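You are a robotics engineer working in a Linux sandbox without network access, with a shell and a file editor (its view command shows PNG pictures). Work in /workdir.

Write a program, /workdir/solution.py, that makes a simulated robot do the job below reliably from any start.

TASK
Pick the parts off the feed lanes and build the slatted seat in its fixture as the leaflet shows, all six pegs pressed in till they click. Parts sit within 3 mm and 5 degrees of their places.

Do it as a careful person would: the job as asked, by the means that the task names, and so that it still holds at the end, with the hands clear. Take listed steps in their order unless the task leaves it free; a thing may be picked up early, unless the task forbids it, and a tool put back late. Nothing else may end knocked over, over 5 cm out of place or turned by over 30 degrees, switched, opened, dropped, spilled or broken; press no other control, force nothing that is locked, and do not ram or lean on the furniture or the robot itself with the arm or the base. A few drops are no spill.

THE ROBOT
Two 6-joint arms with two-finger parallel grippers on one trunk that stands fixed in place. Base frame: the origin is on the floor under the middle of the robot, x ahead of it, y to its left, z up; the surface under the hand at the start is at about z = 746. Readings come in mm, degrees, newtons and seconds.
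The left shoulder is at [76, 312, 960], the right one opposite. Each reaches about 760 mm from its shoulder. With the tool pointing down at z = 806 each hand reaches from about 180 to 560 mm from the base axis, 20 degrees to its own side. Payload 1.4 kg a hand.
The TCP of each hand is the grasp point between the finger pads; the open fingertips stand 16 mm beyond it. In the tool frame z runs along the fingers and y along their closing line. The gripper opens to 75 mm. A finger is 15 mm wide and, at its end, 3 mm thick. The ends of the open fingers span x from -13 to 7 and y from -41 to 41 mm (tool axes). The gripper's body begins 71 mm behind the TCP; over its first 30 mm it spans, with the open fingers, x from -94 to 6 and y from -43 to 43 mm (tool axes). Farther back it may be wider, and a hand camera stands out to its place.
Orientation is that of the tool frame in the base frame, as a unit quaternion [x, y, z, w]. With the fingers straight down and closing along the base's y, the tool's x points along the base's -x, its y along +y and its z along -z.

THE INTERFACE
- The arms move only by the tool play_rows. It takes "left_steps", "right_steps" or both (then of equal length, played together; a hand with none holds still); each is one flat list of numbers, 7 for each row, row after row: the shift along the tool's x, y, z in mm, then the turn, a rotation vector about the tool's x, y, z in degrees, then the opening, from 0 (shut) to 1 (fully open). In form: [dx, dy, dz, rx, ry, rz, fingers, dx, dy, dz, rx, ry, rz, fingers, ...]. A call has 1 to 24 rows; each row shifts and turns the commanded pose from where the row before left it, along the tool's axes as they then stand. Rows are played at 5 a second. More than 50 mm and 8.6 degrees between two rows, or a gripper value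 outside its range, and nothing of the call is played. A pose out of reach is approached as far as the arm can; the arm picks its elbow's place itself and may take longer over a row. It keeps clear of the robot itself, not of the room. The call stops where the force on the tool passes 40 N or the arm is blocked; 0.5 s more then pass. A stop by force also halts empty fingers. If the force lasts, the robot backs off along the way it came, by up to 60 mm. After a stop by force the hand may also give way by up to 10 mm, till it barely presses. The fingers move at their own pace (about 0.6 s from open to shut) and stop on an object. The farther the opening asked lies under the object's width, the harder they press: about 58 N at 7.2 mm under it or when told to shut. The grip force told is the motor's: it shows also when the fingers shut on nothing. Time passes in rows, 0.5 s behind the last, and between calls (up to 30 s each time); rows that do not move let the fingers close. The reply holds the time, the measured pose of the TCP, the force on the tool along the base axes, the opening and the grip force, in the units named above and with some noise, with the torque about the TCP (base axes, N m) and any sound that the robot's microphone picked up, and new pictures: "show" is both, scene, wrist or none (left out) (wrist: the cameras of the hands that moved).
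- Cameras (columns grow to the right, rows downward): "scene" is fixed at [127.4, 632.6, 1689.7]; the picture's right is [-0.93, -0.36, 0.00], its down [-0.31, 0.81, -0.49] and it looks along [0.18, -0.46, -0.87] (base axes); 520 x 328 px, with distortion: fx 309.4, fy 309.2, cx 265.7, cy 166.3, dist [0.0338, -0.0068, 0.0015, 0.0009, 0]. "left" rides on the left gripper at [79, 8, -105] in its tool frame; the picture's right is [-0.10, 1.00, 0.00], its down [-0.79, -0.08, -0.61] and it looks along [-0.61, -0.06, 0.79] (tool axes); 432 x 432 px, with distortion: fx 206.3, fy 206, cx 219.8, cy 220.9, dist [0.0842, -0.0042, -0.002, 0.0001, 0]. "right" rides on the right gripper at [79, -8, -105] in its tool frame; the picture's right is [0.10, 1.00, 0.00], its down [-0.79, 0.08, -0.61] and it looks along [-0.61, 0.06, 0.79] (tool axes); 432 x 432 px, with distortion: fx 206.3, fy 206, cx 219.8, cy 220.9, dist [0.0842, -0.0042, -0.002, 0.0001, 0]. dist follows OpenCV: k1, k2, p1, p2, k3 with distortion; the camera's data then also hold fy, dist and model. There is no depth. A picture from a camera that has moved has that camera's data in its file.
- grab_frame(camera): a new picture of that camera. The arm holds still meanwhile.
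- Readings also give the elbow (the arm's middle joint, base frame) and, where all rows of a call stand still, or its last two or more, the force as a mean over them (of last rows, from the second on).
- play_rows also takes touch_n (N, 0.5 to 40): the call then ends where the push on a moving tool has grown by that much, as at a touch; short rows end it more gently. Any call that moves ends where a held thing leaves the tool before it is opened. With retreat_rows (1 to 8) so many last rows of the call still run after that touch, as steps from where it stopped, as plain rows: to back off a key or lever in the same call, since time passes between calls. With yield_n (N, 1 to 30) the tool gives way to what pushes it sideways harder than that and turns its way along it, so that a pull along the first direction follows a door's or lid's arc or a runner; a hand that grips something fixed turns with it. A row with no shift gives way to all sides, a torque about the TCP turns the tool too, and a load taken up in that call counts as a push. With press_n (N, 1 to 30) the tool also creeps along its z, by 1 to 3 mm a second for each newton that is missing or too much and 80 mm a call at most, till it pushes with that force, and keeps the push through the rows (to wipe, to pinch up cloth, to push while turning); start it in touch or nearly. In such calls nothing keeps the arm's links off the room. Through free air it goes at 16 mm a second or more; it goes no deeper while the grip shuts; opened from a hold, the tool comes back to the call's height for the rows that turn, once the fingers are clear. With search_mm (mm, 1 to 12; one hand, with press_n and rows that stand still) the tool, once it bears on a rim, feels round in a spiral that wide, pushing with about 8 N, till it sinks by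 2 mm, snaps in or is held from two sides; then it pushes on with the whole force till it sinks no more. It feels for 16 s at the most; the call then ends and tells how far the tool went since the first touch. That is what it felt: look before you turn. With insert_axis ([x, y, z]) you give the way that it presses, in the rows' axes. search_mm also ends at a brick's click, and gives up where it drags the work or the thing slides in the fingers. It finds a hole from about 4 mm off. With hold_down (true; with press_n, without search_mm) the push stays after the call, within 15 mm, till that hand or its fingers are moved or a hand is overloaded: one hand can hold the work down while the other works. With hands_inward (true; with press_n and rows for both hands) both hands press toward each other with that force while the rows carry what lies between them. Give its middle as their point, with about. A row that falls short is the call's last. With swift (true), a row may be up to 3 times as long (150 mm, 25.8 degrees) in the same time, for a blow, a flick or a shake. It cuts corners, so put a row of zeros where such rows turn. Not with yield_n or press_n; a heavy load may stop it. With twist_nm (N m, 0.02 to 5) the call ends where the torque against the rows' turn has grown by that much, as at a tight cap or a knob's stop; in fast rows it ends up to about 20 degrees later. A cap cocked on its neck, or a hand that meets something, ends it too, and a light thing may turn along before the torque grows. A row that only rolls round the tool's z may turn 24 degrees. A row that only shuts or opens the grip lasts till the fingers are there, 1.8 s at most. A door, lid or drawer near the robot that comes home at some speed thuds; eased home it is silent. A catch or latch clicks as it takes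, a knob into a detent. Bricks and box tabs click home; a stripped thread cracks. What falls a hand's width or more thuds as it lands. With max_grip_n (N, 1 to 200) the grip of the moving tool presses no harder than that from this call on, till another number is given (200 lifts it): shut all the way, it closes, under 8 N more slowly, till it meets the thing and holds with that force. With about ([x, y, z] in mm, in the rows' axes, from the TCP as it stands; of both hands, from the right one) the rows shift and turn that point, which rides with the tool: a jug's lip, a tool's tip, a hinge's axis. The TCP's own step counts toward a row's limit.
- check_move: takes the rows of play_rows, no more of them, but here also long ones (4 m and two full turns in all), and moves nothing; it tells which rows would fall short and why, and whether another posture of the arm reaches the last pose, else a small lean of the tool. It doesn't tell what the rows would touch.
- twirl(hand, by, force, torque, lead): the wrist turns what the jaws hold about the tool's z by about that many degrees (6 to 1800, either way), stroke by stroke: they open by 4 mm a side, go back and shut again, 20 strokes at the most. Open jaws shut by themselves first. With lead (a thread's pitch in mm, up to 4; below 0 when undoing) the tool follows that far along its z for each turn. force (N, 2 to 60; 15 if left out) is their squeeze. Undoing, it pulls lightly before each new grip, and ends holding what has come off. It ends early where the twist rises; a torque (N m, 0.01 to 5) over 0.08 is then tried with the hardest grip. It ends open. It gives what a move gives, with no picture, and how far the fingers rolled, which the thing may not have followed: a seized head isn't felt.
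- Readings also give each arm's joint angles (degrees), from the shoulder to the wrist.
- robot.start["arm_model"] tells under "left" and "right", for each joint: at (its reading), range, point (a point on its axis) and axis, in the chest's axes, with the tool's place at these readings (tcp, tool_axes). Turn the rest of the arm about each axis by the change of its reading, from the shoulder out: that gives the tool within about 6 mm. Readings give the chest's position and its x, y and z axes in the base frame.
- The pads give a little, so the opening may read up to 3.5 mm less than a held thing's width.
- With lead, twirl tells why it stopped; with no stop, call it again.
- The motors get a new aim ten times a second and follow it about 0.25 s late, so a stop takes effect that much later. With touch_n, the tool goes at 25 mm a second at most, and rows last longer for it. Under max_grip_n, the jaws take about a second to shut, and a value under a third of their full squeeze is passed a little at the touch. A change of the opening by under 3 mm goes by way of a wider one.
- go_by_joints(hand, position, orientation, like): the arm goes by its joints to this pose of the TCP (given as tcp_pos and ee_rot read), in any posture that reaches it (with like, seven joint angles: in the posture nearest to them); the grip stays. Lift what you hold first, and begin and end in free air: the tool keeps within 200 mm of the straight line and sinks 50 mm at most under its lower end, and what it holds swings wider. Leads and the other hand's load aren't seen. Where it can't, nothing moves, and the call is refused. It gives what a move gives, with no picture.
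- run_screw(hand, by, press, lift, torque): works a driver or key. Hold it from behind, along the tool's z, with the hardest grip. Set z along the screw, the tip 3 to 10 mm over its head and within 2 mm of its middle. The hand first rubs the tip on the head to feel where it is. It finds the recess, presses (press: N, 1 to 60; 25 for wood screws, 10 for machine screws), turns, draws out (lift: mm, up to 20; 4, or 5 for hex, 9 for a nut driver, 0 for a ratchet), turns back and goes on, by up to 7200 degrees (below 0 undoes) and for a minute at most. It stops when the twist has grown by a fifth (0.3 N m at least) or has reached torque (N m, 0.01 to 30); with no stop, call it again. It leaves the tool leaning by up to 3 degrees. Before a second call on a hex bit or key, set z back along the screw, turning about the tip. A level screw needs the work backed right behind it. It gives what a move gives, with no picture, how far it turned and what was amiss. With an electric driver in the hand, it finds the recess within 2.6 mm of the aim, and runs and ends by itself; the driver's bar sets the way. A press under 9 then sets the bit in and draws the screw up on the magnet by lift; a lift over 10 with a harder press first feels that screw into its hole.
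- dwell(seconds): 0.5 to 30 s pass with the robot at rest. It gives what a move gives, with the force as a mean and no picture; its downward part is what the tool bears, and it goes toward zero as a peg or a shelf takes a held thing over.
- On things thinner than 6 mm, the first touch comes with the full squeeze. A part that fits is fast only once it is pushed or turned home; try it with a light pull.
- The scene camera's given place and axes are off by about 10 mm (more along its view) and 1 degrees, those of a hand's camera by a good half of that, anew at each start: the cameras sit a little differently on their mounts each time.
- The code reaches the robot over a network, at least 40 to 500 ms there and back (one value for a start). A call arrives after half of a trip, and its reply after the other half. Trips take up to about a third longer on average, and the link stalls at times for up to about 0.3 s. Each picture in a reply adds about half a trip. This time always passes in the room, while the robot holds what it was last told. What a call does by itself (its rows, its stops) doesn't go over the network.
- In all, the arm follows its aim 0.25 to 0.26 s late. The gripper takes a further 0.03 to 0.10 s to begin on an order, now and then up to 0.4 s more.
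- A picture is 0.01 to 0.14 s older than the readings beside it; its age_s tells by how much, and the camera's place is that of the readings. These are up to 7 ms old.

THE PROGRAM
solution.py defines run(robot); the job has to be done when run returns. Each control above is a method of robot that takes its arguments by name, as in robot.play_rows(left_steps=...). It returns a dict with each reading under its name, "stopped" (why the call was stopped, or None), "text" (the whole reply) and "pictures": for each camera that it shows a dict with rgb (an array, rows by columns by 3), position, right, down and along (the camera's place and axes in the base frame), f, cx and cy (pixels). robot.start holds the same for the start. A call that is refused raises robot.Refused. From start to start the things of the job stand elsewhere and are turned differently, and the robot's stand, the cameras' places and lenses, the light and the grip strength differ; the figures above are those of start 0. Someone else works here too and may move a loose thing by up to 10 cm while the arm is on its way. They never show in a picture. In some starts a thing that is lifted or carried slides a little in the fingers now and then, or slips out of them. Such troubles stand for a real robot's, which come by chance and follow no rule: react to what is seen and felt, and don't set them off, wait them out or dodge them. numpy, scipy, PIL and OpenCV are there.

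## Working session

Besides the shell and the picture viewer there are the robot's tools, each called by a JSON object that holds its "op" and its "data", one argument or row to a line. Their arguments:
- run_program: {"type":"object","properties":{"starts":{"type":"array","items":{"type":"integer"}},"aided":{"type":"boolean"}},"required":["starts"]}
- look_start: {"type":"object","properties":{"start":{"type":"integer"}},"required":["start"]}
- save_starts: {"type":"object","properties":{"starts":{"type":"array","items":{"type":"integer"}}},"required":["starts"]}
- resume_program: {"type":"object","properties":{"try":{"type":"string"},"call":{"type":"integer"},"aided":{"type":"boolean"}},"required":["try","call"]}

Start 0 reads:
t: 0.0
left_tcp_pos: [258.0, 474.4, 965.7]
left_ee_rot: [-0.002, 1.0, 0.006, -0.001]
left_ft_force: [0.0, 0.3, -0.3]
left_wrist_torque: [0.02, -0.04, -0.02]
left_grip_width: 75.0
left_grip_force: 0.1
left_joint angles: [-35.5, 5.4, 0.0, 102.2, 72.1, 90.6, -35.3]
left_elbow: [97.1, 326.1, 1222.9]
right_tcp_pos: [318.5, -101.1, 966.7]
right_ee_rot: [-0.003, 1.0, -0.002, 0.002]
right_ft_force: [-0.3, -0.2, -0.6]
right_wrist_torque: [-0.05, 0.01, -0.01]
right_grip_width: 75.0
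right_grip_force: 0.1
right_joint angles: [33.5, 19.8, 0.0, 84.2, 75.9, 90.3, 33.2]
right_elbow: [150.9, -239.9, 1208.1]
chest position: [0.2, -0.2, 960.2]
chest axes: [[1.0, 0.0, 0.0], [0.0, 1.0, 0.0], [0.0, 0.0, 1.0]]
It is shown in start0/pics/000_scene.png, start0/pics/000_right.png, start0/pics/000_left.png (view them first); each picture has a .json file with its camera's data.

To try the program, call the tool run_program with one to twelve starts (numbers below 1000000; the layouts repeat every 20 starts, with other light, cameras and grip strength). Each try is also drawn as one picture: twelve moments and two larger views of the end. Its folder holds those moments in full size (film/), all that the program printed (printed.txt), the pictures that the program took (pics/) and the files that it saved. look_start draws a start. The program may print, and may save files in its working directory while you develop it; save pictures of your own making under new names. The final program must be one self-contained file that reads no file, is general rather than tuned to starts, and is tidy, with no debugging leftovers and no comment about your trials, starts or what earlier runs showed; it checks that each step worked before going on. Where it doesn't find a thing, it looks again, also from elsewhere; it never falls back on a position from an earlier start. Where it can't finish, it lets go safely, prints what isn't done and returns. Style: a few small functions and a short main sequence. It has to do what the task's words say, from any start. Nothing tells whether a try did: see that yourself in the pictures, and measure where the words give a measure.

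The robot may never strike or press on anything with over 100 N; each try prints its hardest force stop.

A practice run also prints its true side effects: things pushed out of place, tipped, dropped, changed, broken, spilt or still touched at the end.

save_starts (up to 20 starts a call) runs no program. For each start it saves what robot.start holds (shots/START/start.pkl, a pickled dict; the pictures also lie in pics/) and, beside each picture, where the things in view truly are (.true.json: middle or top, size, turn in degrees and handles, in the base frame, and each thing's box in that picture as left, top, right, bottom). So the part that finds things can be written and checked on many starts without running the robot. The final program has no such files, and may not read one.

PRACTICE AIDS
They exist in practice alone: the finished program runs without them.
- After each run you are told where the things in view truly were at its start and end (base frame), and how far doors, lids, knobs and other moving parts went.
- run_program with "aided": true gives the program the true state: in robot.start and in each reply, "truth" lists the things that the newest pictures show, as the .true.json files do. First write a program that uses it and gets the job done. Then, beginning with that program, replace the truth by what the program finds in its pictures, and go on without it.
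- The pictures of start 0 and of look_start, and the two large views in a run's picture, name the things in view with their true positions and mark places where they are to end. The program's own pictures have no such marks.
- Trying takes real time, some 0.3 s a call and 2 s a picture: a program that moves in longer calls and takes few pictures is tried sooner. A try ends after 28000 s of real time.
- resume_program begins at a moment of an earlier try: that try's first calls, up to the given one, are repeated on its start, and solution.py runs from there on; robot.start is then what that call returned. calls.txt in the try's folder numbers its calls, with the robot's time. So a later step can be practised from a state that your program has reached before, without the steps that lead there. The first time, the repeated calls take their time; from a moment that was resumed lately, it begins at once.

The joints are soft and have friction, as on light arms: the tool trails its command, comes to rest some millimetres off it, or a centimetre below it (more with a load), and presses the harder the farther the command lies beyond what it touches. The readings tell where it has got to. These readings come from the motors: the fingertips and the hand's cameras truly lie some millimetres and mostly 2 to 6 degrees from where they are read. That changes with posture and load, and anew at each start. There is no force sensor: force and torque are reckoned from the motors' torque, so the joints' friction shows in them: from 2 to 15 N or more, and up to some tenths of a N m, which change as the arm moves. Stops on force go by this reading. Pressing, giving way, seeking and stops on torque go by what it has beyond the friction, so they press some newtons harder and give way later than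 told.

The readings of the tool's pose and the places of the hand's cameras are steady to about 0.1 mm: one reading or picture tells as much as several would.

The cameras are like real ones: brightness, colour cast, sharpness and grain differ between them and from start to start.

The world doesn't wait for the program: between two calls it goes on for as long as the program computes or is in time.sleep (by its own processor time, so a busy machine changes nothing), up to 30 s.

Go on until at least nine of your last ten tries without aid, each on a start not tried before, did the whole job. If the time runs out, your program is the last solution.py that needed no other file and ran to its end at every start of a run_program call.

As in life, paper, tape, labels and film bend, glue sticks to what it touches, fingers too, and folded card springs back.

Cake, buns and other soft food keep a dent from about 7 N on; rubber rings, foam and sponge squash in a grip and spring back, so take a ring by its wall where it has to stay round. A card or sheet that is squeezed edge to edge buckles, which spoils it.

```bash
cd /workdir; ls -laR . | head -50; for f in start0/pics/*.json; do echo $f; cat $f; echo; done; nproc; free -g; python3 -V
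```

```text
.:
total 16
drwxr-xr-x  4 agent agent 4096 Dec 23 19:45 .
drwxr-xr-x 22 root  root  4096 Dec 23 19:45 ..
drwxr-xr-x  2 agent agent 4096 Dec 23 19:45 pics
drwxr-xr-x  3 agent agent 4096 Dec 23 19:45 start0

./pics:
total 8
drwxr-xr-x 2 agent agent 4096 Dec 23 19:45 .
drwxr-xr-x 4 agent agent 4096 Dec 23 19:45 ..

./start0:
total 12
drwxr-xr-x 3 agent agent 4096 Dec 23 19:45 .
drwxr-xr-x 4 agent agent 4096 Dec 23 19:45 ..
drwxr-xr-x 2 agent agent 4096 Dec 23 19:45 pics

./start0/pics:
total 780
drwxr-xr-x 2 agent agent   4096 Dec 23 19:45 .
drwxr-xr-x 3 agent agent   4096 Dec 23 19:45 ..
-rw-r--r-- 1 agent agent    275 Jan  1  1970 000_left.json
-rw-r--r-- 1 agent agent 252502 Jan  1  1970 000_left.png
-rw-r--r-- 1 agent agent    276 Jan  1  1970 000_right.json
-rw-r--r-- 1 agent agent 245454 Jan  1  1970 000_right.png
-rw-r--r-- 1 agent agent    275 Jan  1  1970 000_scene.json
-rw-r--r-- 1 agent agent 276988 Jan  1  1970 000_scene.png
start0/pics/000_left.json
{"position": [178.9, 481.2, 1070.9], "right": [0.0958, 0.9953, 0.0113], "down": [0.7883, -0.0828, 0.6098], "along": [0.6079, -0.0495, -0.7925], "f": 206.3, "cx": 219.8, "cy": 220.9, "fy": 206.0, "dist": [0.0842, -0.0042, -0.002, 0.0001, 0], "model": "radial", "age_s": 0.039}
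start0/pics/000_right.json
{"position": [238.3, -108.0, 1070.5], "right": [-0.1012, 0.9948, -0.0033], "down": [0.7845, 0.0819, 0.6148], "along": [0.6119, 0.0596, -0.7887], "f": 206.3, "cx": 219.8, "cy": 220.9, "fy": 206.0, "dist": [0.0842, -0.0042, -0.002, 0.0001, 0], "model": "radial", "age_s": 0.042}
start0/pics/000_scene.json
{"position": [127.4, 632.6, 1689.7], "right": [-0.9347, -0.3555, 0.0], "down": [-0.3091, 0.8124, -0.4944], "along": [0.1758, -0.4621, -0.8692], "f": 309.4, "cx": 265.7, "cy": 166.3, "fy": 309.2, "dist": [0.0338, -0.0068, 0.0015, 0.0009, 0], "model": "radial", "age_s": 0.072}
2
               total        used        free      shared  buff/cache   available
Mem:               3           0           3           0           0           3
Swap:              0           0           0
Python 3.13.15
```

View /workdir/start0/pics/000_scene.png

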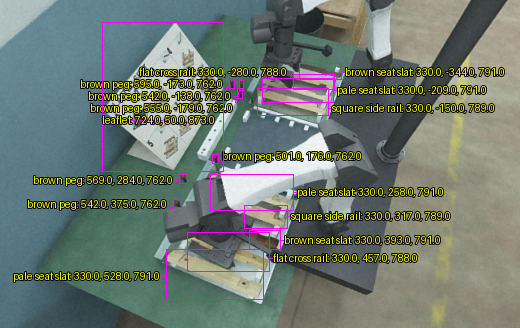

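View /workdir/start0/pics/000_right.png

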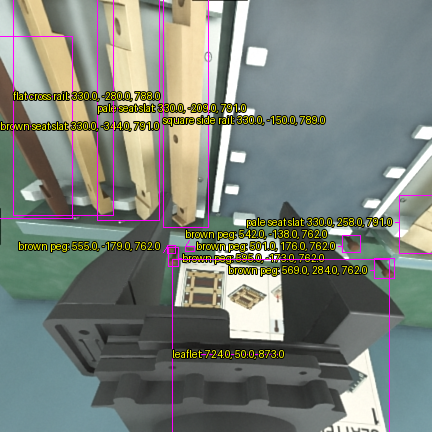

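View /workdir/start0/pics/000_left.png

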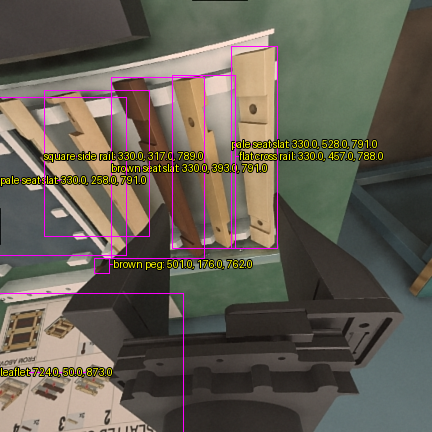

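{"op": "save_starts", "data": {
  "starts": [0,1,2,3,4,5,6,7,8,9,10,11,12,13,14,15,16,17,18,19]
}}

```text
shots/0: start.pkl, pics/000_scene.true.json, pics/000_right.true.json, pics/000_left.true.json
shots/1: start.pkl, pics/000_scene.true.json, pics/000_right.true.json, pics/000_left.true.json
shots/2: start.pkl, pics/000_scene.true.json, pics/000_right.true.json, pics/000_left.true.json
shots/3: start.pkl, pics/000_scene.true.json, pics/000_right.true.json, pics/000_left.true.json
shots/4: start.pkl, pics/000_scene.true.json, pics/000_right.true.json, pics/000_left.true.json
shots/5: start.pkl, pics/000_scene.true.json, pics/000_right.true.json, pics/000_left.true.json
shots/6: start.pkl, pics/000_scene.true.json, pics/000_right.true.json, pics/000_left.true.json
shots/7: start.pkl, pics/000_scene.true.json, pics/000_right.true.json, pics/000_left.true.json
shots/8: start.pkl, pics/000_scene.true.json, pics/000_right.true.json, pics/000_left.true.json
shots/9: start.pkl, pics/000_scene.true.json, pics/000_right.true.json, pics/000_left.true.json
shots/10: start.pkl, pics/000_scene.true.json, pics/000_right.true.json, pics/000_left.true.json
shots/11: start.pkl, pics/000_scene.true.json, pics/000_right.true.json, pics/000_left.true.json
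shots/12: start.pkl, pics/000_scene.true.json, pics/000_right.true.json, pics/000_left.true.json
shots/13: start.pkl, pics/000_scene.true.json, pics/000_right.true.json, pics/000_left.true.json
shots/14: start.pkl, pics/000_scene.true.json, pics/000_right.true.json, pics/000_left.true.json
shots/15: start.pkl, pics/000_scene.true.json, pics/000_right.true.json, pics/000_left.true.json
shots/16: start.pkl, pics/000_scene.true.json, pics/000_right.true.json, pics/000_left.true.json
shots/17: start.pkl, pics/000_scene.true.json, pics/000_right.true.json, pics/000_left.true.json
shots/18: start.pkl, pics/000_scene.true.json, pics/000_right.true.json, pics/000_left.true.json
shots/19: start.pkl, pics/000_scene.true.json, pics/000_right.true.json, pics/000_left.true.json
```

{"op": "look_start", "data": {
  "start": 1
}}

```text
t: 0.0
left_tcp_pos: [355.2, 229.8, 967.1]
left_ee_rot: [0.0, 1.0, -0.004, 0.001]
left_ft_force: [-0.1, 0.3, -0.2]
left_wrist_torque: [-0.03, 0.03, 0.02]
left_grip_width: 75.1
left_grip_force: 0.0
left_joint angles: [11.5, 16.2, 0.0, 88.9, 74.7, 89.6, 11.5]
left_elbow: [151.9, 281.0, 1213.0]
right_tcp_pos: [290.5, -414.9, 964.6]
right_ee_rot: [0.0, 1.0, -0.006, -0.003]
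right_ft_force: [0.0, 0.4, -1.2]
right_wrist_torque: [0.02, 0.0, -0.01]
right_grip_width: 75.1
right_grip_force: 0.1
right_joint angles: [-22.3, 5.7, 0.0, 102.2, 72.2, 90.8, -22.2]
right_elbow: [103.0, -317.9, 1223.0]
chest position: [-0.1, 0.1, 960.0]
chest axes: [[1.0, 0.0, 0.0], [0.0, 1.0, 0.0], [0.0, 0.0, 1.0]]
pictures: runs/002_start1/pics/000_scene.png, runs/002_start1/pics/000_right.png, runs/002_start1/pics/000_left.png
```

```bash
cd /workdir; ls -R shots/0 runs; for f in shots/0/pics/*.true.json; do echo $f; cat $f; echo; done; python3 -c "
import pickle
s=pickle.load(open('shots/0/start.pkl','rb'))
for k,v in s.items():
    if k=='pictures':
        for c,p in v.items(): print(c,{a:(b if a!='rgb' else b.shape) for a,b in p.items()})
    else: print(k,repr(v))
"
```

```text
runs:
002_start1

runs/002_start1:
pics

runs/002_start1/pics:
000_left.json
000_left.png
000_right.json
000_right.png
000_scene.json
000_scene.png

shots/0:
pics
start.pkl

shots/0/pics:
000_left.json
000_left.png
000_left.true.json
000_right.json
000_right.png
000_right.true.json
000_scene.json
000_scene.png
000_scene.true.json
shots/0/pics/000_left.true.json
{"time_s": 0.0, "things": [{"name": "pale seat slat", "centre": [330.0, 528.0, 791.0], "size": [280.0, 42.0, 18.0], "yaw": 0.0, "tilt": 45, "foot_top_z": [770.0, 812.0], "box": [231, 46, 277, 248]}, {"name": "brown seat slat", "centre": [330.0, 393.0, 791.0], "size": [280.0, 42.0, 18.0], "yaw": 0.0, "tilt": 45, "foot_top_z": [770.0, 812.0], "box": [111, 77, 204, 258]}, {"name": "pale seat slat", "centre": [330.0, -209.0, 791.0], "size": [280.0, 42.0, 18.0], "yaw": 0.0, "tilt": 45, "foot_top_z": [770.0, 812.0]}, {"name": "brown seat slat", "centre": [330.0, -344.0, 791.0], "size": [280.0, 42.0, 18.0], "yaw": 0.0, "tilt": 45, "foot_top_z":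 [770.0, 812.0]}, {"name": "pale seat slat", "centre": [330.0, 258.0, 791.0], "size": [280.0, 42.0, 18.0], "yaw": 0.0, "tilt": 45, "foot_top_z": [770.0, 812.0], "box": [-5, 97, 126, 255]}, {"name": "square side rail", "centre": [330.0, 317.0, 789.0], "size": [274.0, 27.0, 28.0], "yaw": 0.0, "tilt": 45, "foot_top_z": [770.0, 809.0], "box": [44, 90, 149, 236]}, {"name": "square side rail", "centre": [330.0, -150.0, 789.0], "size": [274.0, 27.0, 28.0], "yaw": 0.0, "tilt": 45, "foot_top_z": [770.0, 809.0]}, {"name": "flat cross rail", "centre": [330.0, 457.0, 788.0], "size": [262.0, 32.0, 19.0], "yaw": 0.0, "tilt": 45, "foot_top_z": [770.0, 806.0], "box": [172, 75, 235, 248]}, {"name": "flat cross rail", "centre": [330.0, -280.0, 788.0], "size": [262.0, 32.0, 19.0], "yaw": 0.0, "tilt": 45, "foot_top_z": [770.0, 806.0]}, {"name": "brown peg", "centre": [501.0, 176.0, 762.0], "size": [18.0, 18.0, 45.0], "yaw": 150.0, "tilt": 0, "foot_top_z": [740.0, 785.0], "box": [94, 258, 109, 273]}, {"name": "brown peg", "centre": [569.0, 284.0, 762.0], "size": [18.0, 18.0, 45.0], "yaw": 46.0, "tilt": 0, "foot_top_z": [740.0, 785.0]}, {"name": "brown peg", "centre": [542.0, 375.0, 762.0], "size": [18.0, 18.0, 45.0], "yaw": 168.0, "tilt": 0, "foot_top_z": [740.0, 785.0]}, {"name": "brown peg", "centre": [595.0, -173.0, 762.0], "size": [18.0, 18.0, 45.0], "yaw": -25.0, "tilt": 0, "foot_top_z": [740.0, 785.0]}, {"name": "brown peg", "centre": [542.0, -138.0, 762.0], "size": [18.0, 18.0, 45.0], "yaw": 94.0, "tilt": 0, "foot_top_z": [740.0, 785.0]}, {"name": "brown peg", "centre": [555.0, -179.0, 762.0], "size": [18.0, 18.0, 45.0], "yaw": -107.0, "tilt": 0, "foot_top_z": [740.0, 785.0]}, {"name": "leaflet", "centre": [724.0, 50.0, 873.0], "size": [420.0, 193.0, 265.0], "yaw": -90.0, "tilt": 0, "foot_top_z":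 [740.0, 1005.0], "box": [-13, 293, 183, 453]}]}
shots/0/pics/000_right.true.json
{"time_s": 0.0, "things": [{"name": "pale seat slat", "centre": [330.0, 528.0, 791.0], "size": [280.0, 42.0, 18.0], "yaw": 0.0, "tilt": 45, "foot_top_z": [770.0, 812.0]}, {"name": "brown seat slat", "centre": [330.0, 393.0, 791.0], "size": [280.0, 42.0, 18.0], "yaw": 0.0, "tilt": 45, "foot_top_z": [770.0, 812.0]}, {"name": "pale seat slat", "centre": [330.0, -209.0, 791.0], "size": [280.0, 42.0, 18.0], "yaw": 0.0, "tilt": 45, "foot_top_z": [770.0, 812.0], "box": [97, -4, 159, 220]}, {"name": "brown seat slat", "centre": [330.0, -344.0, 791.0], "size": [280.0, 42.0, 18.0], "yaw": 0.0, "tilt": 45, "foot_top_z": [770.0, 812.0], "box": [-10, 36, 72, 218]}, {"name": "pale seat slat", "centre": [330.0, 258.0, 791.0], "size": [280.0, 42.0, 18.0], "yaw": 0.0, "tilt": 45, "foot_top_z": [770.0, 812.0], "box": [399, 195, 440, 253]}, {"name": "square side rail", "centre": [330.0, 317.0, 789.0], "size": [274.0, 27.0, 28.0], "yaw": 0.0, "tilt": 45, "foot_top_z": [770.0, 809.0]}, {"name": "square side rail", "centre": [330.0, -150.0, 789.0], "size": [274.0, 27.0, 28.0], "yaw": 0.0, "tilt": 45, "foot_top_z": [770.0, 809.0], "box": [163, -1, 208, 227]}, {"name": "flat cross rail", "centre": [330.0, 457.0, 788.0], "size": [262.0, 32.0, 19.0], "yaw": 0.0, "tilt": 45, "foot_top_z": [770.0, 806.0]}, {"name": "flat cross rail", "centre": [330.0, -280.0, 788.0], "size": [262.0, 32.0, 19.0], "yaw": 0.0, "tilt": 45, "foot_top_z": [770.0, 806.0], "box": [13, -11, 113, 215]}, {"name": "brown peg", "centre": [501.0, 176.0, 762.0], "size": [18.0, 18.0, 45.0], "yaw": 150.0, "tilt": 0, "foot_top_z": [740.0, 785.0], "box": [342, 235, 360, 252]}, {"name": "brown peg", "centre": [569.0, 284.0, 762.0], "size": [18.0, 18.0, 45.0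], "yaw": 46.0, "tilt": 0, "foot_top_z": [740.0, 785.0], "box": [374, 258, 394, 278]}, {"name": "brown peg", "centre": [542.0, 375.0, 762.0], "size": [18.0, 18.0, 45.0], "yaw": 168.0, "tilt": 0, "foot_top_z": [740.0, 785.0]}, {"name": "brown peg", "centre": [595.0, -173.0, 762.0], "size": [18.0, 18.0, 45.0], "yaw": -25.0, "tilt": 0, "foot_top_z": [740.0, 785.0], "box": [168, 247, 178, 266]}, {"name": "brown peg", "centre": [542.0, -138.0, 762.0], "size": [18.0, 18.0, 45.0], "yaw": 94.0, "tilt": 0, "foot_top_z": [740.0, 785.0], "box": [185, 246, 194, 251]}, {"name": "brown peg", "centre": [555.0, -179.0, 762.0], "size": [18.0, 18.0, 45.0], "yaw": -107.0, "tilt": 0, "foot_top_z": [740.0, 785.0], "box": [167, 245, 175, 253]}, {"name": "leaflet", "centre": [724.0, 50.0, 873.0], "size": [420.0, 193.0, 265.0], "yaw": -90.0, "tilt": 0, "foot_top_z": [740.0, 1005.0], "box": [172, 259, 389, 447]}]}
shots/0/pics/000_scene.true.json
{"time_s": 0.0, "things": [{"name": "pale seat slat", "centre": [330.0, 528.0, 791.0], "size": [280.0, 42.0, 18.0], "yaw": 0.0, "tilt": 45, "foot_top_z": [770.0, 812.0], "box": [166, 249, 263, 299]}, {"name": "brown seat slat", "centre": [330.0, 393.0, 791.0], "size": [280.0, 42.0, 18.0], "yaw": 0.0, "tilt": 45, "foot_top_z": [770.0, 812.0], "box": [249, 230, 280, 249]}, {"name": "pale seat slat", "centre": [330.0, -209.0, 791.0], "size": [280.0, 42.0, 18.0], "yaw": 0.0, "tilt": 45, "foot_top_z": [770.0, 812.0], "box": [262, 78, 333, 102]}, {"name": "brown seat slat", "centre": [330.0, -344.0, 791.0], "size": [280.0, 42.0, 18.0], "yaw": 0.0, "tilt": 45, "foot_top_z": [770.0, 812.0], "box": [299, 63, 341, 79]}, {"name": "pale seat slat", "centre": [330.0, 258.0, 791.0], "size": [280.0, 42.0, 18.0], "yaw": 0.0, "tilt": 45, "foot_top_z": [770.0, 812.0], "box":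 [210, 174, 293, 210]}, {"name": "square side rail", "centre": [330.0, 317.0, 789.0], "size": [274.0, 27.0, 28.0], "yaw": 0.0, "tilt": 45, "foot_top_z": [770.0, 809.0], "box": [244, 205, 287, 228]}, {"name": "square side rail", "centre": [330.0, -150.0, 789.0], "size": [274.0, 27.0, 28.0], "yaw": 0.0, "tilt": 45, "foot_top_z": [770.0, 809.0], "box": [257, 88, 328, 115]}, {"name": "flat cross rail", "centre": [330.0, 457.0, 788.0], "size": [262.0, 32.0, 19.0], "yaw": 0.0, "tilt": 45, "foot_top_z": [770.0, 806.0], "box": [187, 232, 269, 271]}, {"name": "flat cross rail", "centre": [330.0, -280.0, 788.0], "size": [262.0, 32.0, 19.0], "yaw": 0.0, "tilt": 45, "foot_top_z": [770.0, 806.0], "box": [293, 74, 334, 89]}, {"name": "brown peg", "centre": [501.0, 176.0, 762.0], "size": [18.0, 18.0, 45.0], "yaw": 150.0, "tilt": 0, "foot_top_z": [740.0, 785.0], "box": [212, 154, 218, 163]}, {"name": "brown peg", "centre": [569.0, 284.0, 762.0], "size": [18.0, 18.0, 45.0], "yaw": 46.0, "tilt": 0, "foot_top_z": [740.0, 785.0], "box": [179, 174, 187, 183]}, {"name": "brown peg", "centre": [542.0, 375.0, 762.0], "size": [18.0, 18.0, 45.0], "yaw": 168.0, "tilt": 0, "foot_top_z": [740.0, 785.0], "box": [173, 199, 181, 207]}, {"name": "brown peg", "centre": [595.0, -173.0, 762.0], "size": [18.0, 18.0, 45.0], "yaw": -25.0, "tilt": 0, "foot_top_z": [740.0, 785.0], "box": [229, 79, 234, 88]}, {"name": "brown peg", "centre": [542.0, -138.0, 762.0], "size": [18.0, 18.0, 45.0], "yaw": 94.0, "tilt": 0, "foot_top_z": [740.0, 785.0], "box": [237, 88, 242, 98]}, {"name": "brown peg", "centre": [555.0, -179.0, 762.0], "size": [18.0, 18.0, 45.0], "yaw": -107.0, "tilt": 0, "foot_top_z": [740.0, 785.0], "box": [239, 80, 243, 90]}, {"name": "leaflet", "centre": [724.0, 50.0, 873.0], "size": [420.0, 193.0, 265.0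], "yaw": -90.0, "tilt": 0, "foot_top_z": [740.0, 1005.0], "box": [102, 22, 223, 171]}]}
stopped None
text 't: 0.0\nleft_tcp_pos: [258.0, 474.4, 965.7]\nleft_ee_rot: [-0.002, 1.0, 0.006, -0.001]\nleft_ft_force: [0.0, 0.3, -0.3]\nleft_wrist_torque: [0.02, -0.04, -0.02]\nleft_grip_width: 75.0\nleft_grip_force: 0.1\nleft_joint angles: [-35.5, 5.4, 0.0, 102.2, 72.1, 90.6, -35.3]\nleft_elbow: [97.1, 326.1, 1222.9]\nright_tcp_pos: [318.5, -101.1, 966.7]\nright_ee_rot: [-0.003, 1.0, -0.002, 0.002]\nright_ft_force: [-0.3, -0.2, -0.6]\nright_wrist_torque: [-0.05, 0.01, -0.01]\nright_grip_width: 75.0\nright_grip_force: 0.1\nright_joint angles: [33.5, 19.8, 0.0, 84.2, 75.9, 90.3, 33.2]\nright_elbow: [150.9, -239.9, 1208.1]\nchest position: [0.2, -0.2, 960.2]\nchest axes: [[1.0, 0.0, 0.0], [0.0, 1.0, 0.0], [0.0, 0.0, 1.0]]'
t 0.0
left_tcp_pos [258.0, 474.4, 965.7]
left_ee_rot [-0.002, 1.0, 0.006, -0.001]
left_ft_force [0.0, 0.3, -0.3]
left_wrist_torque [0.02, -0.04, -0.02]
left_grip_width 75.0
left_grip_force 0.1
left_joint angles [-35.5, 5.4, 0.0, 102.2, 72.1, 90.6, -35.3]
left_elbow [97.1, 326.1, 1222.9]
right_tcp_pos [318.5, -101.1, 966.7]
right_ee_rot [-0.003, 1.0, -0.002, 0.002]
right_ft_force [-0.3, -0.2, -0.6]
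right_wrist_torque [-0.05, 0.01, -0.01]
right_grip_width 75.0
right_grip_force 0.1
right_joint angles [33.5, 19.8, 0.0, 84.2, 75.9, 90.3, 33.2]
right_elbow [150.9, -239.9, 1208.1]
chest position [0.2, -0.2, 960.2]
chest axes [[1.0, 0.0, 0.0], [0.0, 1.0, 0.0], [0.0, 0.0, 1.0]]
scene {'position': array([ 127.4,  632.6, 1689.7]), 'right': array([-0.9347, -0.3555,  0.    ]), 'down': array([-0.3091,  0.8124, -0.4944]), 'along': array([ 0.1758, -0.4621, -0.8692]), 'f': 309.4, 'cx': 265.7, 'cy': 166.3, 'fy': 309.2, 'dist': array([ 0.0338, -0.0068,  0.0015,  0.0009,  0.    ]), 'model': 'radial', 'age_s': 0.072, 'rgb': (328, 520, 3)}
right {'position': array([ 238.3, -108. , 1070.5]), 'right': array([-0.1012,  0.9948, -0.0033]), 'down': array([0.7845, 0.0819, 0.6148]), 'along': array([ 0.6119,  0.0596, -0.7887]), 'f': 206.3, 'cx': 219.8, 'cy': 220.9, 'fy': 206.0, 'dist': array([ 0.0842, -0.0042, -0.002 ,  0.0001,  0.    ]), 'model': 'radial', 'age_s': 0.042, 'rgb': (432, 432, 3)}
left {'position': array([ 178.9,  481.2, 1070.9]), 'right': array([0.0958, 0.9953, 0.0113]), 'down': array([ 0.7883, -0.0828,  0.6098]), 'along': array([ 0.6079, -0.0495, -0.7925]), 'f': 206.3, 'cx': 219.8, 'cy': 220.9, 'fy': 206.0, 'dist': array([ 0.0842, -0.0042, -0.002 ,  0.0001,  0.    ]), 'model': 'radial', 'age_s': 0.039, 'rgb': (432, 432, 3)}
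arm_model {'left': {'at': [-35.48, 5.43, 0.0, 102.16, 72.05, 90.6, -35.33], 'range': [[-148.0, 173.0], [-88.0, 118.0], [0.0, 0.0], [2.0, 175.0], [-88.0, 88.0], [2.0, 178.0], [-118.0, 118.0]], 'point': [[60.0, 300.0, -40.9], [76.3, 311.6, 0.0], [76.3, 311.6, 0.0], [96.7, 326.1, 262.8], [301.6, 472.2, 245.9], [334.1, 495.4, 172.2], [301.9, 472.9, 136.6]], 'axis': [[0.0, 0.0, -1.0], [-0.5805, 0.8143, 0.0], [0.0, 0.0, 0.0], [-0.5805, 0.8143, 0.0], [-0.5805, 0.8143, 0.0], [0.8143, 0.5805, 0.0061], [0.0011, -0.0121, 0.9999]], 'slides': [False, False, False, False, False, False, False], 'tcp': [257.8, 474.4, 5.7], 'tool_axes': [[-1.0, -0.0028, 0.001], [-0.0028, 0.9999, 0.0121], [-0.0011, 0.0121, -0.9999]]}, 'right': {'at': [33.49, 19.82, 0.0, 84.18, 75.88, 90.27, 33.2], 'range': [[-148.0, 173.0], [-88.0, 118.0], [0.0, 0.0], [2.0, 175.0], [-88.0, 88.0], [2.0, 178.0], [-118.0, 118.0]], 'point': [[60.0, -300.0, -40.9], [76.7, -288.9, 0.0], [76.7, -288.9, 0.0], [151.3, -239.5, 248.4], [361.7, -100.4, 247.3], [394.8, -78.5, 173.4], [362.0, -100.4, 138.0]], 'axis': [[0.0, 0.0, 1.0], [-0.5518, 0.834, 0.0], [0.0, 0.0, 0.0], [-0.5518, 0.834, 0.0], [-0.5518, 0.834, 0.0], [-0.834, -0.5518, -0.002], [0.0043, -0.0028, -1.0]], 'slides': [False, False, False, False, False, False, False], 'tcp': [318.5, -101.0, 6.8], 'tool_axes': [[-1.0, -0.0051, -0.0043], [-0.0051, 1.0, -0.0028], [0.0043, -0.0028, -1.0]]}}
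```

View /workdir/runs/002_start1/pics/000_scene.png

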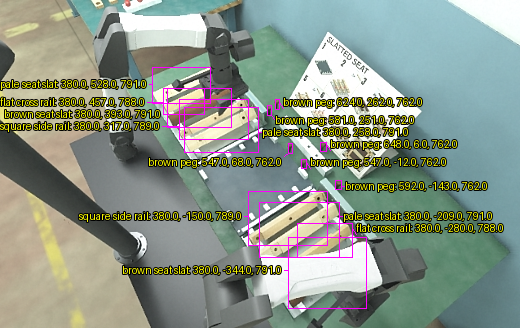

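```bash
cd /workdir; mkdir -p v; cat > vw.py <<'E'
import sys,cv2,numpy as np
# usage: vw.py out scale cols files...
out,sc,cols=sys.argv[1],float(sys.argv[2]),int(sys.argv[3])
ims=[]
for f in sys.argv[4:]:
    crop=None
    if ':' in f: f,c=f.split(':'); crop=[int(x) for x in c.split(',')]
    im=cv2.imread(f)
    if crop: im=im[crop[1]:crop[3],crop[0]:crop[2]]
    ims.append(cv2.resize(im,None,fx=sc,fy=sc,interpolation=cv2.INTER_CUBIC if sc>1 else cv2.INTER_AREA))
h=max(i.shape[0] for i in ims);w=max(i.shape[1] for i in ims)
rows=(len(ims)+cols-1)//cols
c=np.zeros((rows*h,cols*w,3),np.uint8)
for k,i in enumerate(ims): c[k//cols*h:k//cols*h+i.shape[0],k%cols*w:k%cols*w+i.shape[1]]=i
cv2.imwrite(out,c)
E
python3 vw.py v/a.png 2.5 1 shots/1/pics/000_scene.png; python3 vw.py v/b.png 2 2 shots/1/pics/000_left.png shots/1/pics/000_right.png
python3 - <<'E'
import json,pickle,numpy as np
for s in range(20):
    T=json.load(open(f'/workdir/shots/{s}/pics/000_scene.true.json'))['things']
    st=pickle.load(open(f'/workdir/shots/{s}/start.pkl','rb'))
    print(s,st['left_tcp_pos'],st['right_tcp_pos'],st['chest position'],st['scene']['position'] if 'scene' in st else st['pictures']['scene']['position'])
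    print('   ',[(t['name'].split()[0][:2]+t['name'].split()[-1][:2],*[int(x) for x in t['centre']]) for t in sorted([t for t in T if 'peg' not in t['name']],key=lambda t:t['centre'][1])], set((t['yaw'],t['tilt']) for t in T if 'peg' not in t['name']))
    print('   ',[tuple(int(x) for x in t['centre']) for t in T if 'peg' in t['name']], set(t['name'] for t in T if 'peg' in t['name']))
E
```

```text
0 [258.0, 474.4, 965.7] [318.5, -101.1, 966.7] [0.2, -0.2, 960.2] [ 127.4  632.6 1689.7]
    [('brsl', 330, -344, 791), ('flra', 330, -280, 788), ('pasl', 330, -209, 791), ('sqra', 330, -150, 789), ('lele', 724, 50, 873), ('pasl', 330, 258, 791), ('sqra', 330, 317, 789), ('brsl', 330, 393, 791), ('flra', 330, 457, 788), ('pasl', 330, 528, 791)] {(-90.0, 0), (0.0, 45)}
    [(501, 176, 762), (569, 284, 762), (542, 375, 762), (595, -173, 762), (542, -138, 762), (555, -179, 762)] {'brown peg'}
1 [355.2, 229.8, 967.1] [290.5, -414.9, 964.6] [-0.1, 0.1, 960.0] [ 105.  -409.3 1728.9]
    [('brsl', 380, -344, 791), ('flra', 380, -280, 788), ('pasl', 380, -209, 791), ('sqra', 380, -150, 789), ('pasl', 380, 258, 791), ('sqra', 380, 317, 789), ('brsl', 380, 393, 791), ('flra', 380, 457, 788), ('pasl', 380, 528, 791)] {(0.0, 45)}
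    [(624, 262, 762), (592, -143, 762), (648, 6, 762), (581, 251, 762), (547, -12, 762), (547, 68, 762)] {'brown peg'}
2 [232.7, 492.8, 1013.2] [317.2, -102.1, 966.9] [-0.0, 0.1, 960.1] [-179.6 -897.6 1612.8]
    [('brsl', 330, -344, 791), ('flra', 330, -280, 788), ('pasl', 330, -209, 791), ('sqra', 330, -150, 789), ('lele', 723, -9, 873), ('pasl', 330, 258, 791), ('sqra', 330, 317, 789), ('brsl', 330, 393, 791), ('flra', 330, 457, 788), ('pasl', 330, 528, 791)] {(-91.0, 0), (0.0, 45)}
    [(548, 291, 762), (650, 336, 762), (568, -124, 762), (500, 14, 762), (560, -247, 762), (539, 231, 762)] {'brown peg'}
3 [245.2, 481.9, 1015.5] [318.2, -99.4, 966.8] [0.1, 0.1, 960.0] [-239.2  806.8 1853.4]
    [('brsl', 330, -344, 791), ('flra', 330, -280, 788), ('pasl', 330, -209, 791), ('sqra', 330, -150, 789), ('lele', 724, 50, 873), ('pasl', 330, 258, 791), ('sqra', 330, 317, 789), ('brsl', 330, 393, 791), ('flra', 330, 457, 788), ('pasl', 330, 528, 791)] {(-90.0, 0), (0.0, 45)}
    [(499, 185, 762), (566, 227, 762), (571, 270, 762), (600, -28, 762), (491, 97, 762), (597, 40, 762)] {'brown peg'}
4 [282.8, 176.8, 1005.8] [260.0, -80.5, 995.6] [0.0, -0.1, 959.8] [-252.8 1141.6 2144.5]
    [('brsl', 330, -344, 791), ('flra', 330, -280, 788), ('pasl', 330, -209, 791), ('sqra', 330, -150, 789), ('pasl', 330, 258, 791), ('sqra', 330, 317, 789), ('brsl', 330, 393, 791), ('flra', 330, 457, 788), ('pasl', 330, 528, 791)] {(0.0, 45)}
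    [(498, 108, 762), (608, 371, 762), (497, -5, 762), (673, 198, 762), (497, 69, 762)] {'brown peg'}
5 [352.4, 308.1, 966.8] [297.3, -400.6, 963.3] [0.0, 0.1, 960.0] [ 137.9 -497.1 1687.5]
    [('brsl', 330, -344, 791), ('flra', 330, -280, 788), ('pasl', 330, -209, 791), ('sqra', 330, -150, 789), ('pasl', 330, 258, 791), ('sqra', 330, 317, 789), ('brsl', 330, 393, 791), ('flra', 330, 457, 788), ('pasl', 330, 528, 791)] {(0.0, 45)}
    [(575, 325, 762), (592, 201, 762), (521, 31, 762), (531, 283, 762), (534, -118, 762), (548, 209, 762)] {'brown peg'}
6 [255.2, 471.6, 966.0] [307.5, -128.5, 966.7] [0.1, -0.0, 959.8] [ 156.9  661.3 1676.8]
    [('brsl', 330, -344, 791), ('flra', 330, -280, 788), ('pasl', 330, -209, 791), ('sqra', 330, -150, 789), ('pasl', 330, 258, 791), ('sqra', 330, 317, 789), ('brsl', 330, 393, 791), ('flra', 330, 457, 788), ('pasl', 330, 528, 791)] {(0.0, 45)}
    [(596, 235, 762), (490, 127, 762), (493, 77, 762), (556, -215, 762), (509, -9, 762), (599, 79, 762)] {'brown peg'}
7 [337.0, 204.3, 966.9] [309.3, -122.7, 994.2] [0.1, -0.0, 960.2] [-174.3 -849.4 2210.9]
    [('brsl', 430, -344, 791), ('flra', 430, -280, 788), ('pasl', 430, -209, 791), ('sqra', 430, -150, 789), ('pasl', 430, 258, 791), ('sqra', 430, 317, 789), ('brsl', 430, 393, 791), ('flra', 430, 457, 788), ('pasl', 430, 528, 791)] {(0.0, 45)}
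    [(674, 339, 762), (698, -7, 762), (696, 185, 762), (676, -191, 762), (603, -9, 762)] {'brown peg'}
8 [300.8, 256.0, 990.6] [291.3, -417.4, 966.0] [0.0, -0.1, 960.0] [ 187.6 -549.1 1677.1]
    [('brsl', 330, -344, 791), ('flra', 330, -280, 788), ('pasl', 330, -209, 791), ('sqra', 330, -150, 789), ('pasl', 330, 258, 791), ('sqra', 330, 317, 789), ('brsl', 330, 393, 791), ('flra', 330, 457, 788), ('pasl', 330, 528, 791)] {(0.0, 45)}
    [(523, 299, 762), (545, -191, 762), (579, -28, 762), (481, 102, 756), (581, -133, 762), (536, -120, 762)] {'brown peg'}
9 [274.6, 448.3, 966.2] [250.2, -478.3, 965.1] [0.0, -0.1, 959.9] [ 261.4  655.6 1701.4]
    [('brsl', 430, -344, 791), ('flra', 430, -280, 788), ('pasl', 430, -209, 791), ('sqra', 430, -150, 789), ('pasl', 430, 258, 791), ('sqra', 430, 317, 789), ('brsl', 430, 393, 791), ('flra', 430, 457, 788), ('pasl', 430, 528, 791)] {(0.0, 45)}
    [(645, -157, 762), (599, -73, 762), (591, -20, 762), (682, -160, 762), (598, 183, 762), (614, 91, 762)] {'brown peg'}
10 [288.7, 165.2, 1020.1] [303.8, -139.1, 966.6] [0.1, 0.0, 959.9] [  12.  1109.6 1684.4]
    [('brsl', 330, -344, 791), ('flra', 330, -280, 788), ('pasl', 330, -209, 791), ('sqra', 330, -150, 789), ('pasl', 330, 258, 791), ('sqra', 330, 317, 789), ('brsl', 330, 393, 791), ('flra', 330, 457, 788), ('pasl', 330, 528, 791)] {(0.0, 45)}
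    [(511, 197, 762), (588, -124, 762), (551, 230, 762), (542, -228, 762), (524, 90, 762), (496, 157, 762)] {'brown peg'}
11 [230.0, 494.2, 988.1] [288.3, -425.1, 1004.9] [-0.0, -0.2, 959.9] [ 203.1 -469.3 1705. ]
    [('brsl', 430, -344, 791), ('flra', 430, -280, 788), ('pasl', 430, -209, 791), ('sqra', 430, -150, 789), ('pasl', 430, 258, 791), ('sqra', 430, 317, 789), ('brsl', 430, 393, 791), ('flra', 430, 457, 788), ('pasl', 430, 528, 791)] {(0.0, 45)}
    [(675, 380, 762), (668, -90, 766), (615, -2, 762), (594, 68, 762), (731, -185, 762), (658, -157, 762)] {'brown peg'}
12 [249.7, 476.2, 965.6] [272.3, -446.7, 1011.5] [0.1, -0.1, 960.0] [ 127.4  935.4 1888.3]
    [('brsl', 430, -344, 791), ('flra', 430, -280, 788), ('pasl', 430, -209, 791), ('sqra', 430, -150, 789), ('pasl', 430, 258, 791), ('sqra', 430, 317, 789), ('brsl', 430, 393, 791), ('flra', 430, 457, 788), ('pasl', 430, 528, 791)] {(0.0, 45)}
    [(592, 36, 762), (666, 294, 762), (697, -58, 762), (618, 88, 762), (588, 139, 762), (678, -135, 762)] {'brown peg'}
13 [244.0, 483.4, 965.4] [314.7, -108.6, 966.8] [-0.0, 0.1, 960.2] [-197.3  977.4 2260.9]
    [('brsl', 380, -344, 791), ('flra', 380, -280, 788), ('pasl', 380, -209, 791), ('sqra', 380, -150, 789), ('pasl', 380, 258, 791), ('sqra', 380, 317, 789), ('brsl', 380, 393, 791), ('flra', 380, 457, 788), ('pasl', 380, 528, 791)] {(0.0, 45)}
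    [(610, 283, 762), (656, 361, 762), (648, -94, 762), (538, -78, 753), (614, -177, 762), (553, 3, 762)] {'brown peg'}
14 [274.8, 449.8, 1009.9] [299.8, -147.5, 967.0] [0.2, -0.1, 960.2] [ 180.1 -494.6 1638. ]
    [('brsl', 430, -344, 791), ('flra', 430, -280, 788), ('pasl', 430, -209, 791), ('sqra', 430, -150, 789), ('pasl', 430, 258, 791), ('sqra', 430, 317, 789), ('brsl', 430, 393, 791), ('flra', 430, 457, 788), ('pasl', 430, 528, 791)] {(0.0, 45)}
    [(639, -235, 762), (680, 182, 762), (675, 341, 762), (597, -69, 762), (607, 91, 762), (593, 2, 762)] {'brown peg'}
15 [294.4, 157.3, 1013.0] [314.6, -109.5, 967.2] [0.1, -0.0, 960.0] [ -461.8 -1360.5  2325. ]
    [('brsl', 430, -344, 791), ('flra', 430, -280, 788), ('pasl', 430, -209, 791), ('sqra', 430, -150, 789), ('pasl', 430, 258, 791), ('sqra', 430, 317, 789), ('brsl', 430, 393, 791), ('flra', 430, 457, 788), ('pasl', 430, 528, 791)] {(0.0, 45)}
    [(623, 6, 762), (671, -134, 762), (623, 181, 762), (661, -243, 762), (683, 122, 762)] {'brown peg'}
16 [317.0, 237.4, 966.9] [259.3, -82.3, 1015.1] [-0.0, -0.0, 959.8] [-474.9 1782.3 2086.1]
    [('brsl', 330, -344, 791), ('flra', 330, -280, 788), ('pasl', 330, -209, 791), ('sqra', 330, -150, 789), ('pasl', 330, 258, 791), ('sqra', 330, 317, 789), ('brsl', 330, 393, 791), ('flra', 330, 457, 788), ('pasl', 330, 528, 791)] {(0.0, 45)}
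    [(584, 25, 762), (527, -9, 766), (603, 64, 762), (543, 254, 762), (488, 45, 762)] {'brown peg'}
17 [326.3, 220.2, 966.7] [277.6, -441.9, 964.6] [-0.1, -0.1, 960.2] [ -69.  -811.2 1866.5]
    [('brsl', 330, -344, 791), ('flra', 330, -280, 788), ('pasl', 330, -209, 791), ('sqra', 330, -150, 789), ('lele', 724, 50, 873), ('pasl', 330, 258, 791), ('sqra', 330, 317, 789), ('brsl', 330, 393, 791), ('flra', 330, 457, 788), ('pasl', 330, 528, 791)] {(-90.0, 0), (0.0, 45)}
    [(597, 280, 762), (573, 230, 762), (542, 348, 762), (556, -111, 762), (545, -219, 762), (573, -37, 766)] {'brown peg'}
18 [319.8, 93.0, 967.1] [333.9, -209.6, 966.7] [0.1, 0.0, 959.9] [ 151.9 -481.1 1674.2]
    [('brsl', 330, -344, 791), ('flra', 330, -280, 788), ('pasl', 330, -209, 791), ('sqra', 330, -150, 789), ('lele', 724, 50, 873), ('pasl', 330, 258, 791), ('sqra', 330, 317, 789), ('brsl', 330, 393, 791), ('flra', 330, 457, 788), ('pasl', 330, 528, 791)] {(-90.0, 0), (0.0, 45)}
    [(589, -103, 762), (623, -238, 762), (554, -255, 762), (549, -172, 762)] {'brown peg'}
19 [297.3, 152.2, 966.9] [270.6, -449.6, 1012.2] [-0.1, 0.0, 960.0] [ 260.9 -482.3 1743. ]
    [('brsl', 430, -344, 791), ('flra', 430, -280, 788), ('pasl', 430, -209, 791), ('sqra', 430, -150, 789), ('pasl', 430, 258, 791), ('sqra', 430, 317, 789), ('brsl', 430, 393, 791), ('flra', 430, 457, 788), ('pasl', 430, 528, 791)] {(0.0, 45)}
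    [(591, 63, 762), (624, 231, 762), (591, 117, 762), (589, 21, 762), (692, -105, 762), (658, -161, 762)] {'brown peg'}
```

View /workdir/v/a.png

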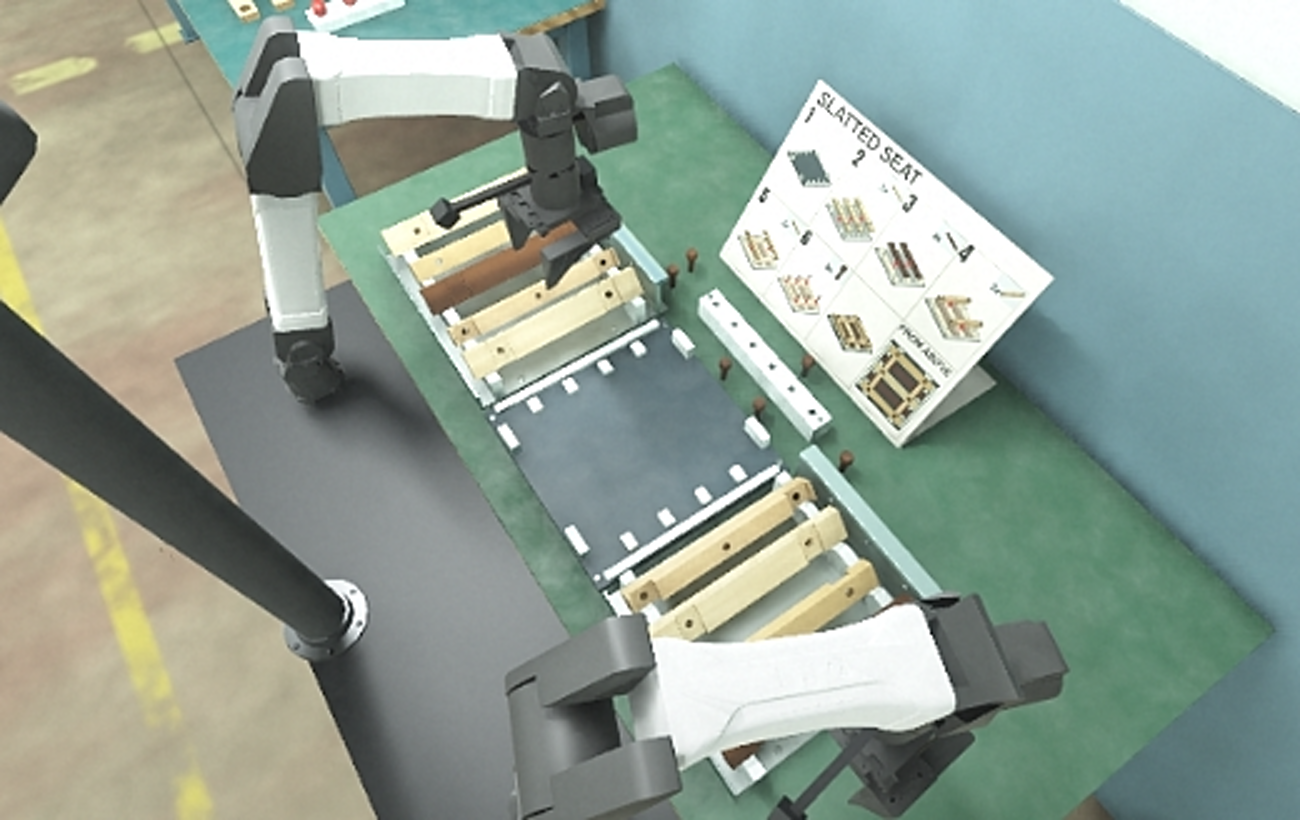

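View /workdir/v/b.png

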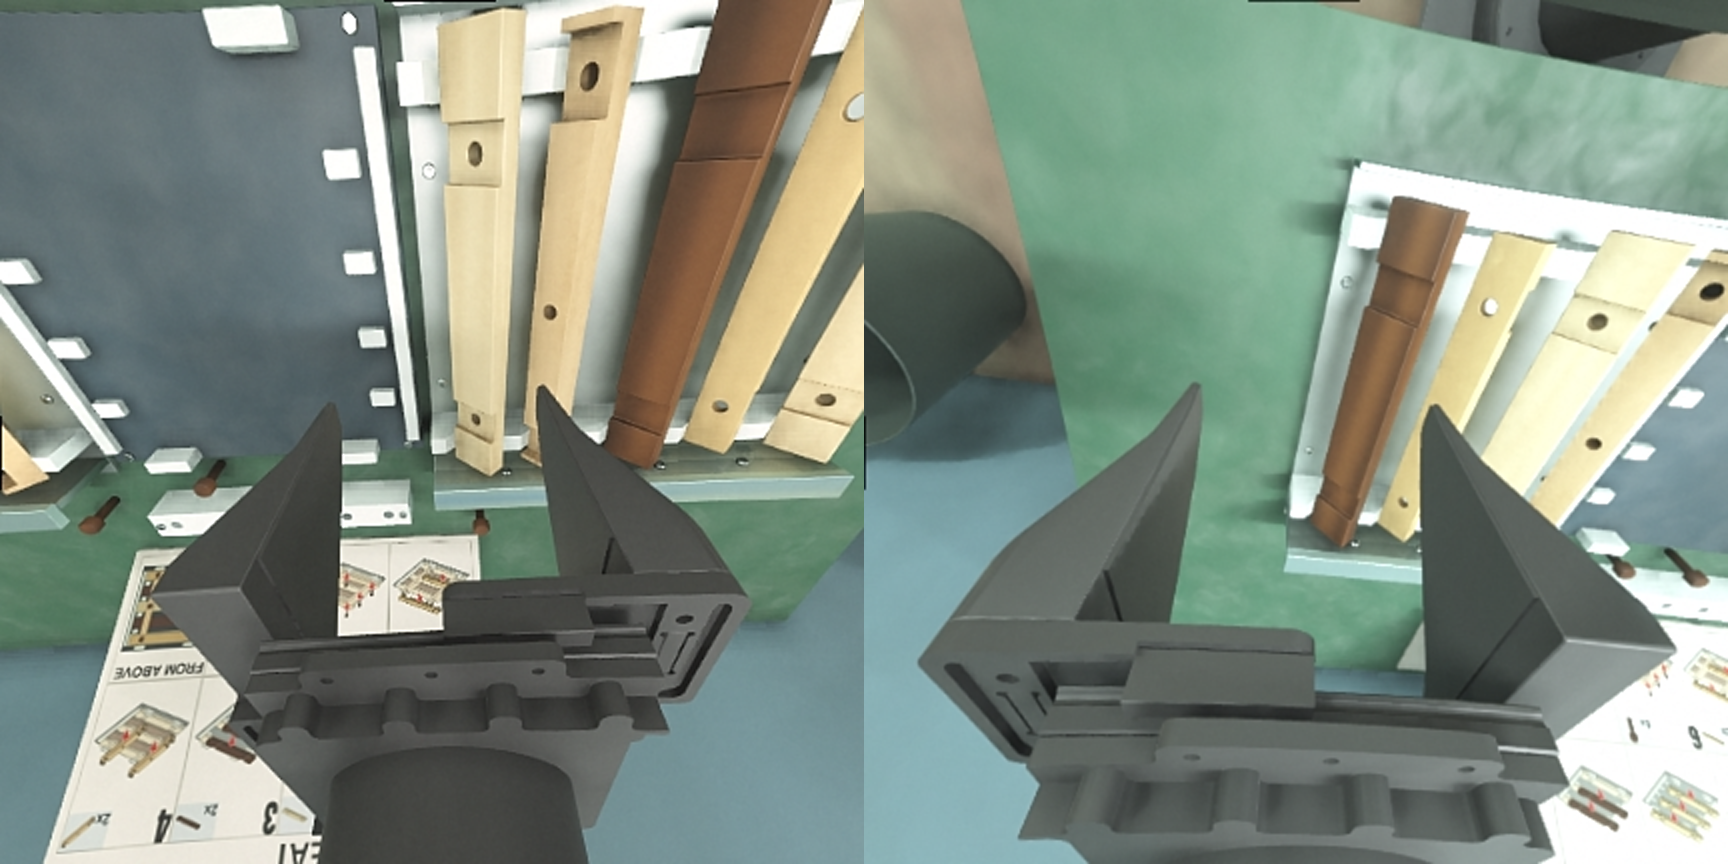

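```bash
cd /workdir; mkdir -p dev; cat > dev/base.py <<'E'
import numpy as np, cv2, pickle, time
from scipy.spatial.transform import Rotation as Rot
DOWN = np.diag([-1.0, 1.0, -1.0])
def rot(axis, deg):
    return Rot.from_rotvec(np.radians(deg)*np.array({'x':[1,0,0],'y':[0,1,0],'z':[0,0,1]}[axis],float)).as_matrix()
LOG=[]
def keep(tag,r):
    LOG.append((tag,r))
def dump():
    pickle.dump(LOG,open('log.pkl','wb'))
class Arm:
    def __init__(s, robot, name):
        s.robot, s.name = robot, name
        s.read(robot.start); s.cp, s.cR = s.p.copy(), s.R.copy(); s.grip = min(1.0,s.w/75)
    def read(s, r):
        n=s.name
        if n+'_tcp_pos' in r:
            s.p=np.array(r[n+'_tcp_pos'],float); s.R=Rot.from_quat(r[n+'_ee_rot']).as_matrix()
            s.w=r[n+'_grip_width']; s.f=np.array(r[n+'_ft_force']); s.q=np.array(r[n+'_joint angles'])
        s.last=r
        return r
    def rows(s,p,R,grip=None,step=40,turn=8,still=0):
        grip=s.grip if grip is None else grip
        rv=Rot.from_matrix(s.cR.T@R).as_rotvec()
        n=max(1,int(np.ceil(max(np.linalg.norm(p-s.cp)/step,np.degrees(np.linalg.norm(rv))/turn))))
        out=[]
        for i in range(n):
            Ri=s.cR@Rot.from_rotvec(rv*i/n).as_matrix()
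            out.append([*(Ri.T@(p-s.cp)/n),*np.degrees(rv/n),grip])
        out+= [[0,0,0,0,0,0,grip]]*still
        return out
    def move(s,p,R=None,grip=None,step=40,turn=8,still=0,show='none',**kw):
        p=np.array(p,float); R=s.cR if R is None else R
        rows=s.rows(p,R,grip,step,turn,still)
        for i in range(0,len(rows),24):
            last=i+24>=len(rows)
            r=s.read(s.robot.play_rows(**{s.name+'_steps':[float(x) for row in rows[i:i+24] for x in row]},show=show if last else 'none',**kw))
            if r['stopped']: print('STOP',r['stopped']); break
        s.cp,s.cR=p,R
        if grip is not None: s.grip=grip
        print(s.name,'cmd',p.round(1),'err',(s.p-p).round(1),np.degrees(Rot.from_matrix(s.R@R.T).as_rotvec()).round(1),'f',s.f,'q',s.q,'t',r['t'])
        return r
E
cat > dev/e1.py <<'E'
def run(robot):
    L,Rr=Arm(robot,'left'),Arm(robot,'right')
    r=Rr.move([280,-380,980],DOWN); print(r['text'])
    r=L.move([350,250,980],DOWN,show='both'); keep('a',r); print(r['text']); print(r.keys())
    for p in ([330,54,1000],[330,54,900],[420,54,880],[300,54,860],[480,54,900]):
        keep('fix',L.move(p,DOWN,show='wrist'))
    L.move([450,100,1000],DOWN)
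    Rl=rot('y',-63)@DOWN
    n=Rl[:,2]; up=-Rl[:,0]
    base=np.array([628,50,740.])
    for u,ys in ((190,(205,105,0,-100)),(75,(-100,0,105,205))):
        for y in ys:
            c=base+up*(u-30)+np.array([0,y-50,0])-n*160
            keep('leaf',L.move(c-Rl@np.array([79,8,-105.]),Rl,show='wrist'))
    L.move([450,200,1000],DOWN)
    dump()
E
cat dev/base.py dev/e1.py > solution.py
```

```text
(no output)
```

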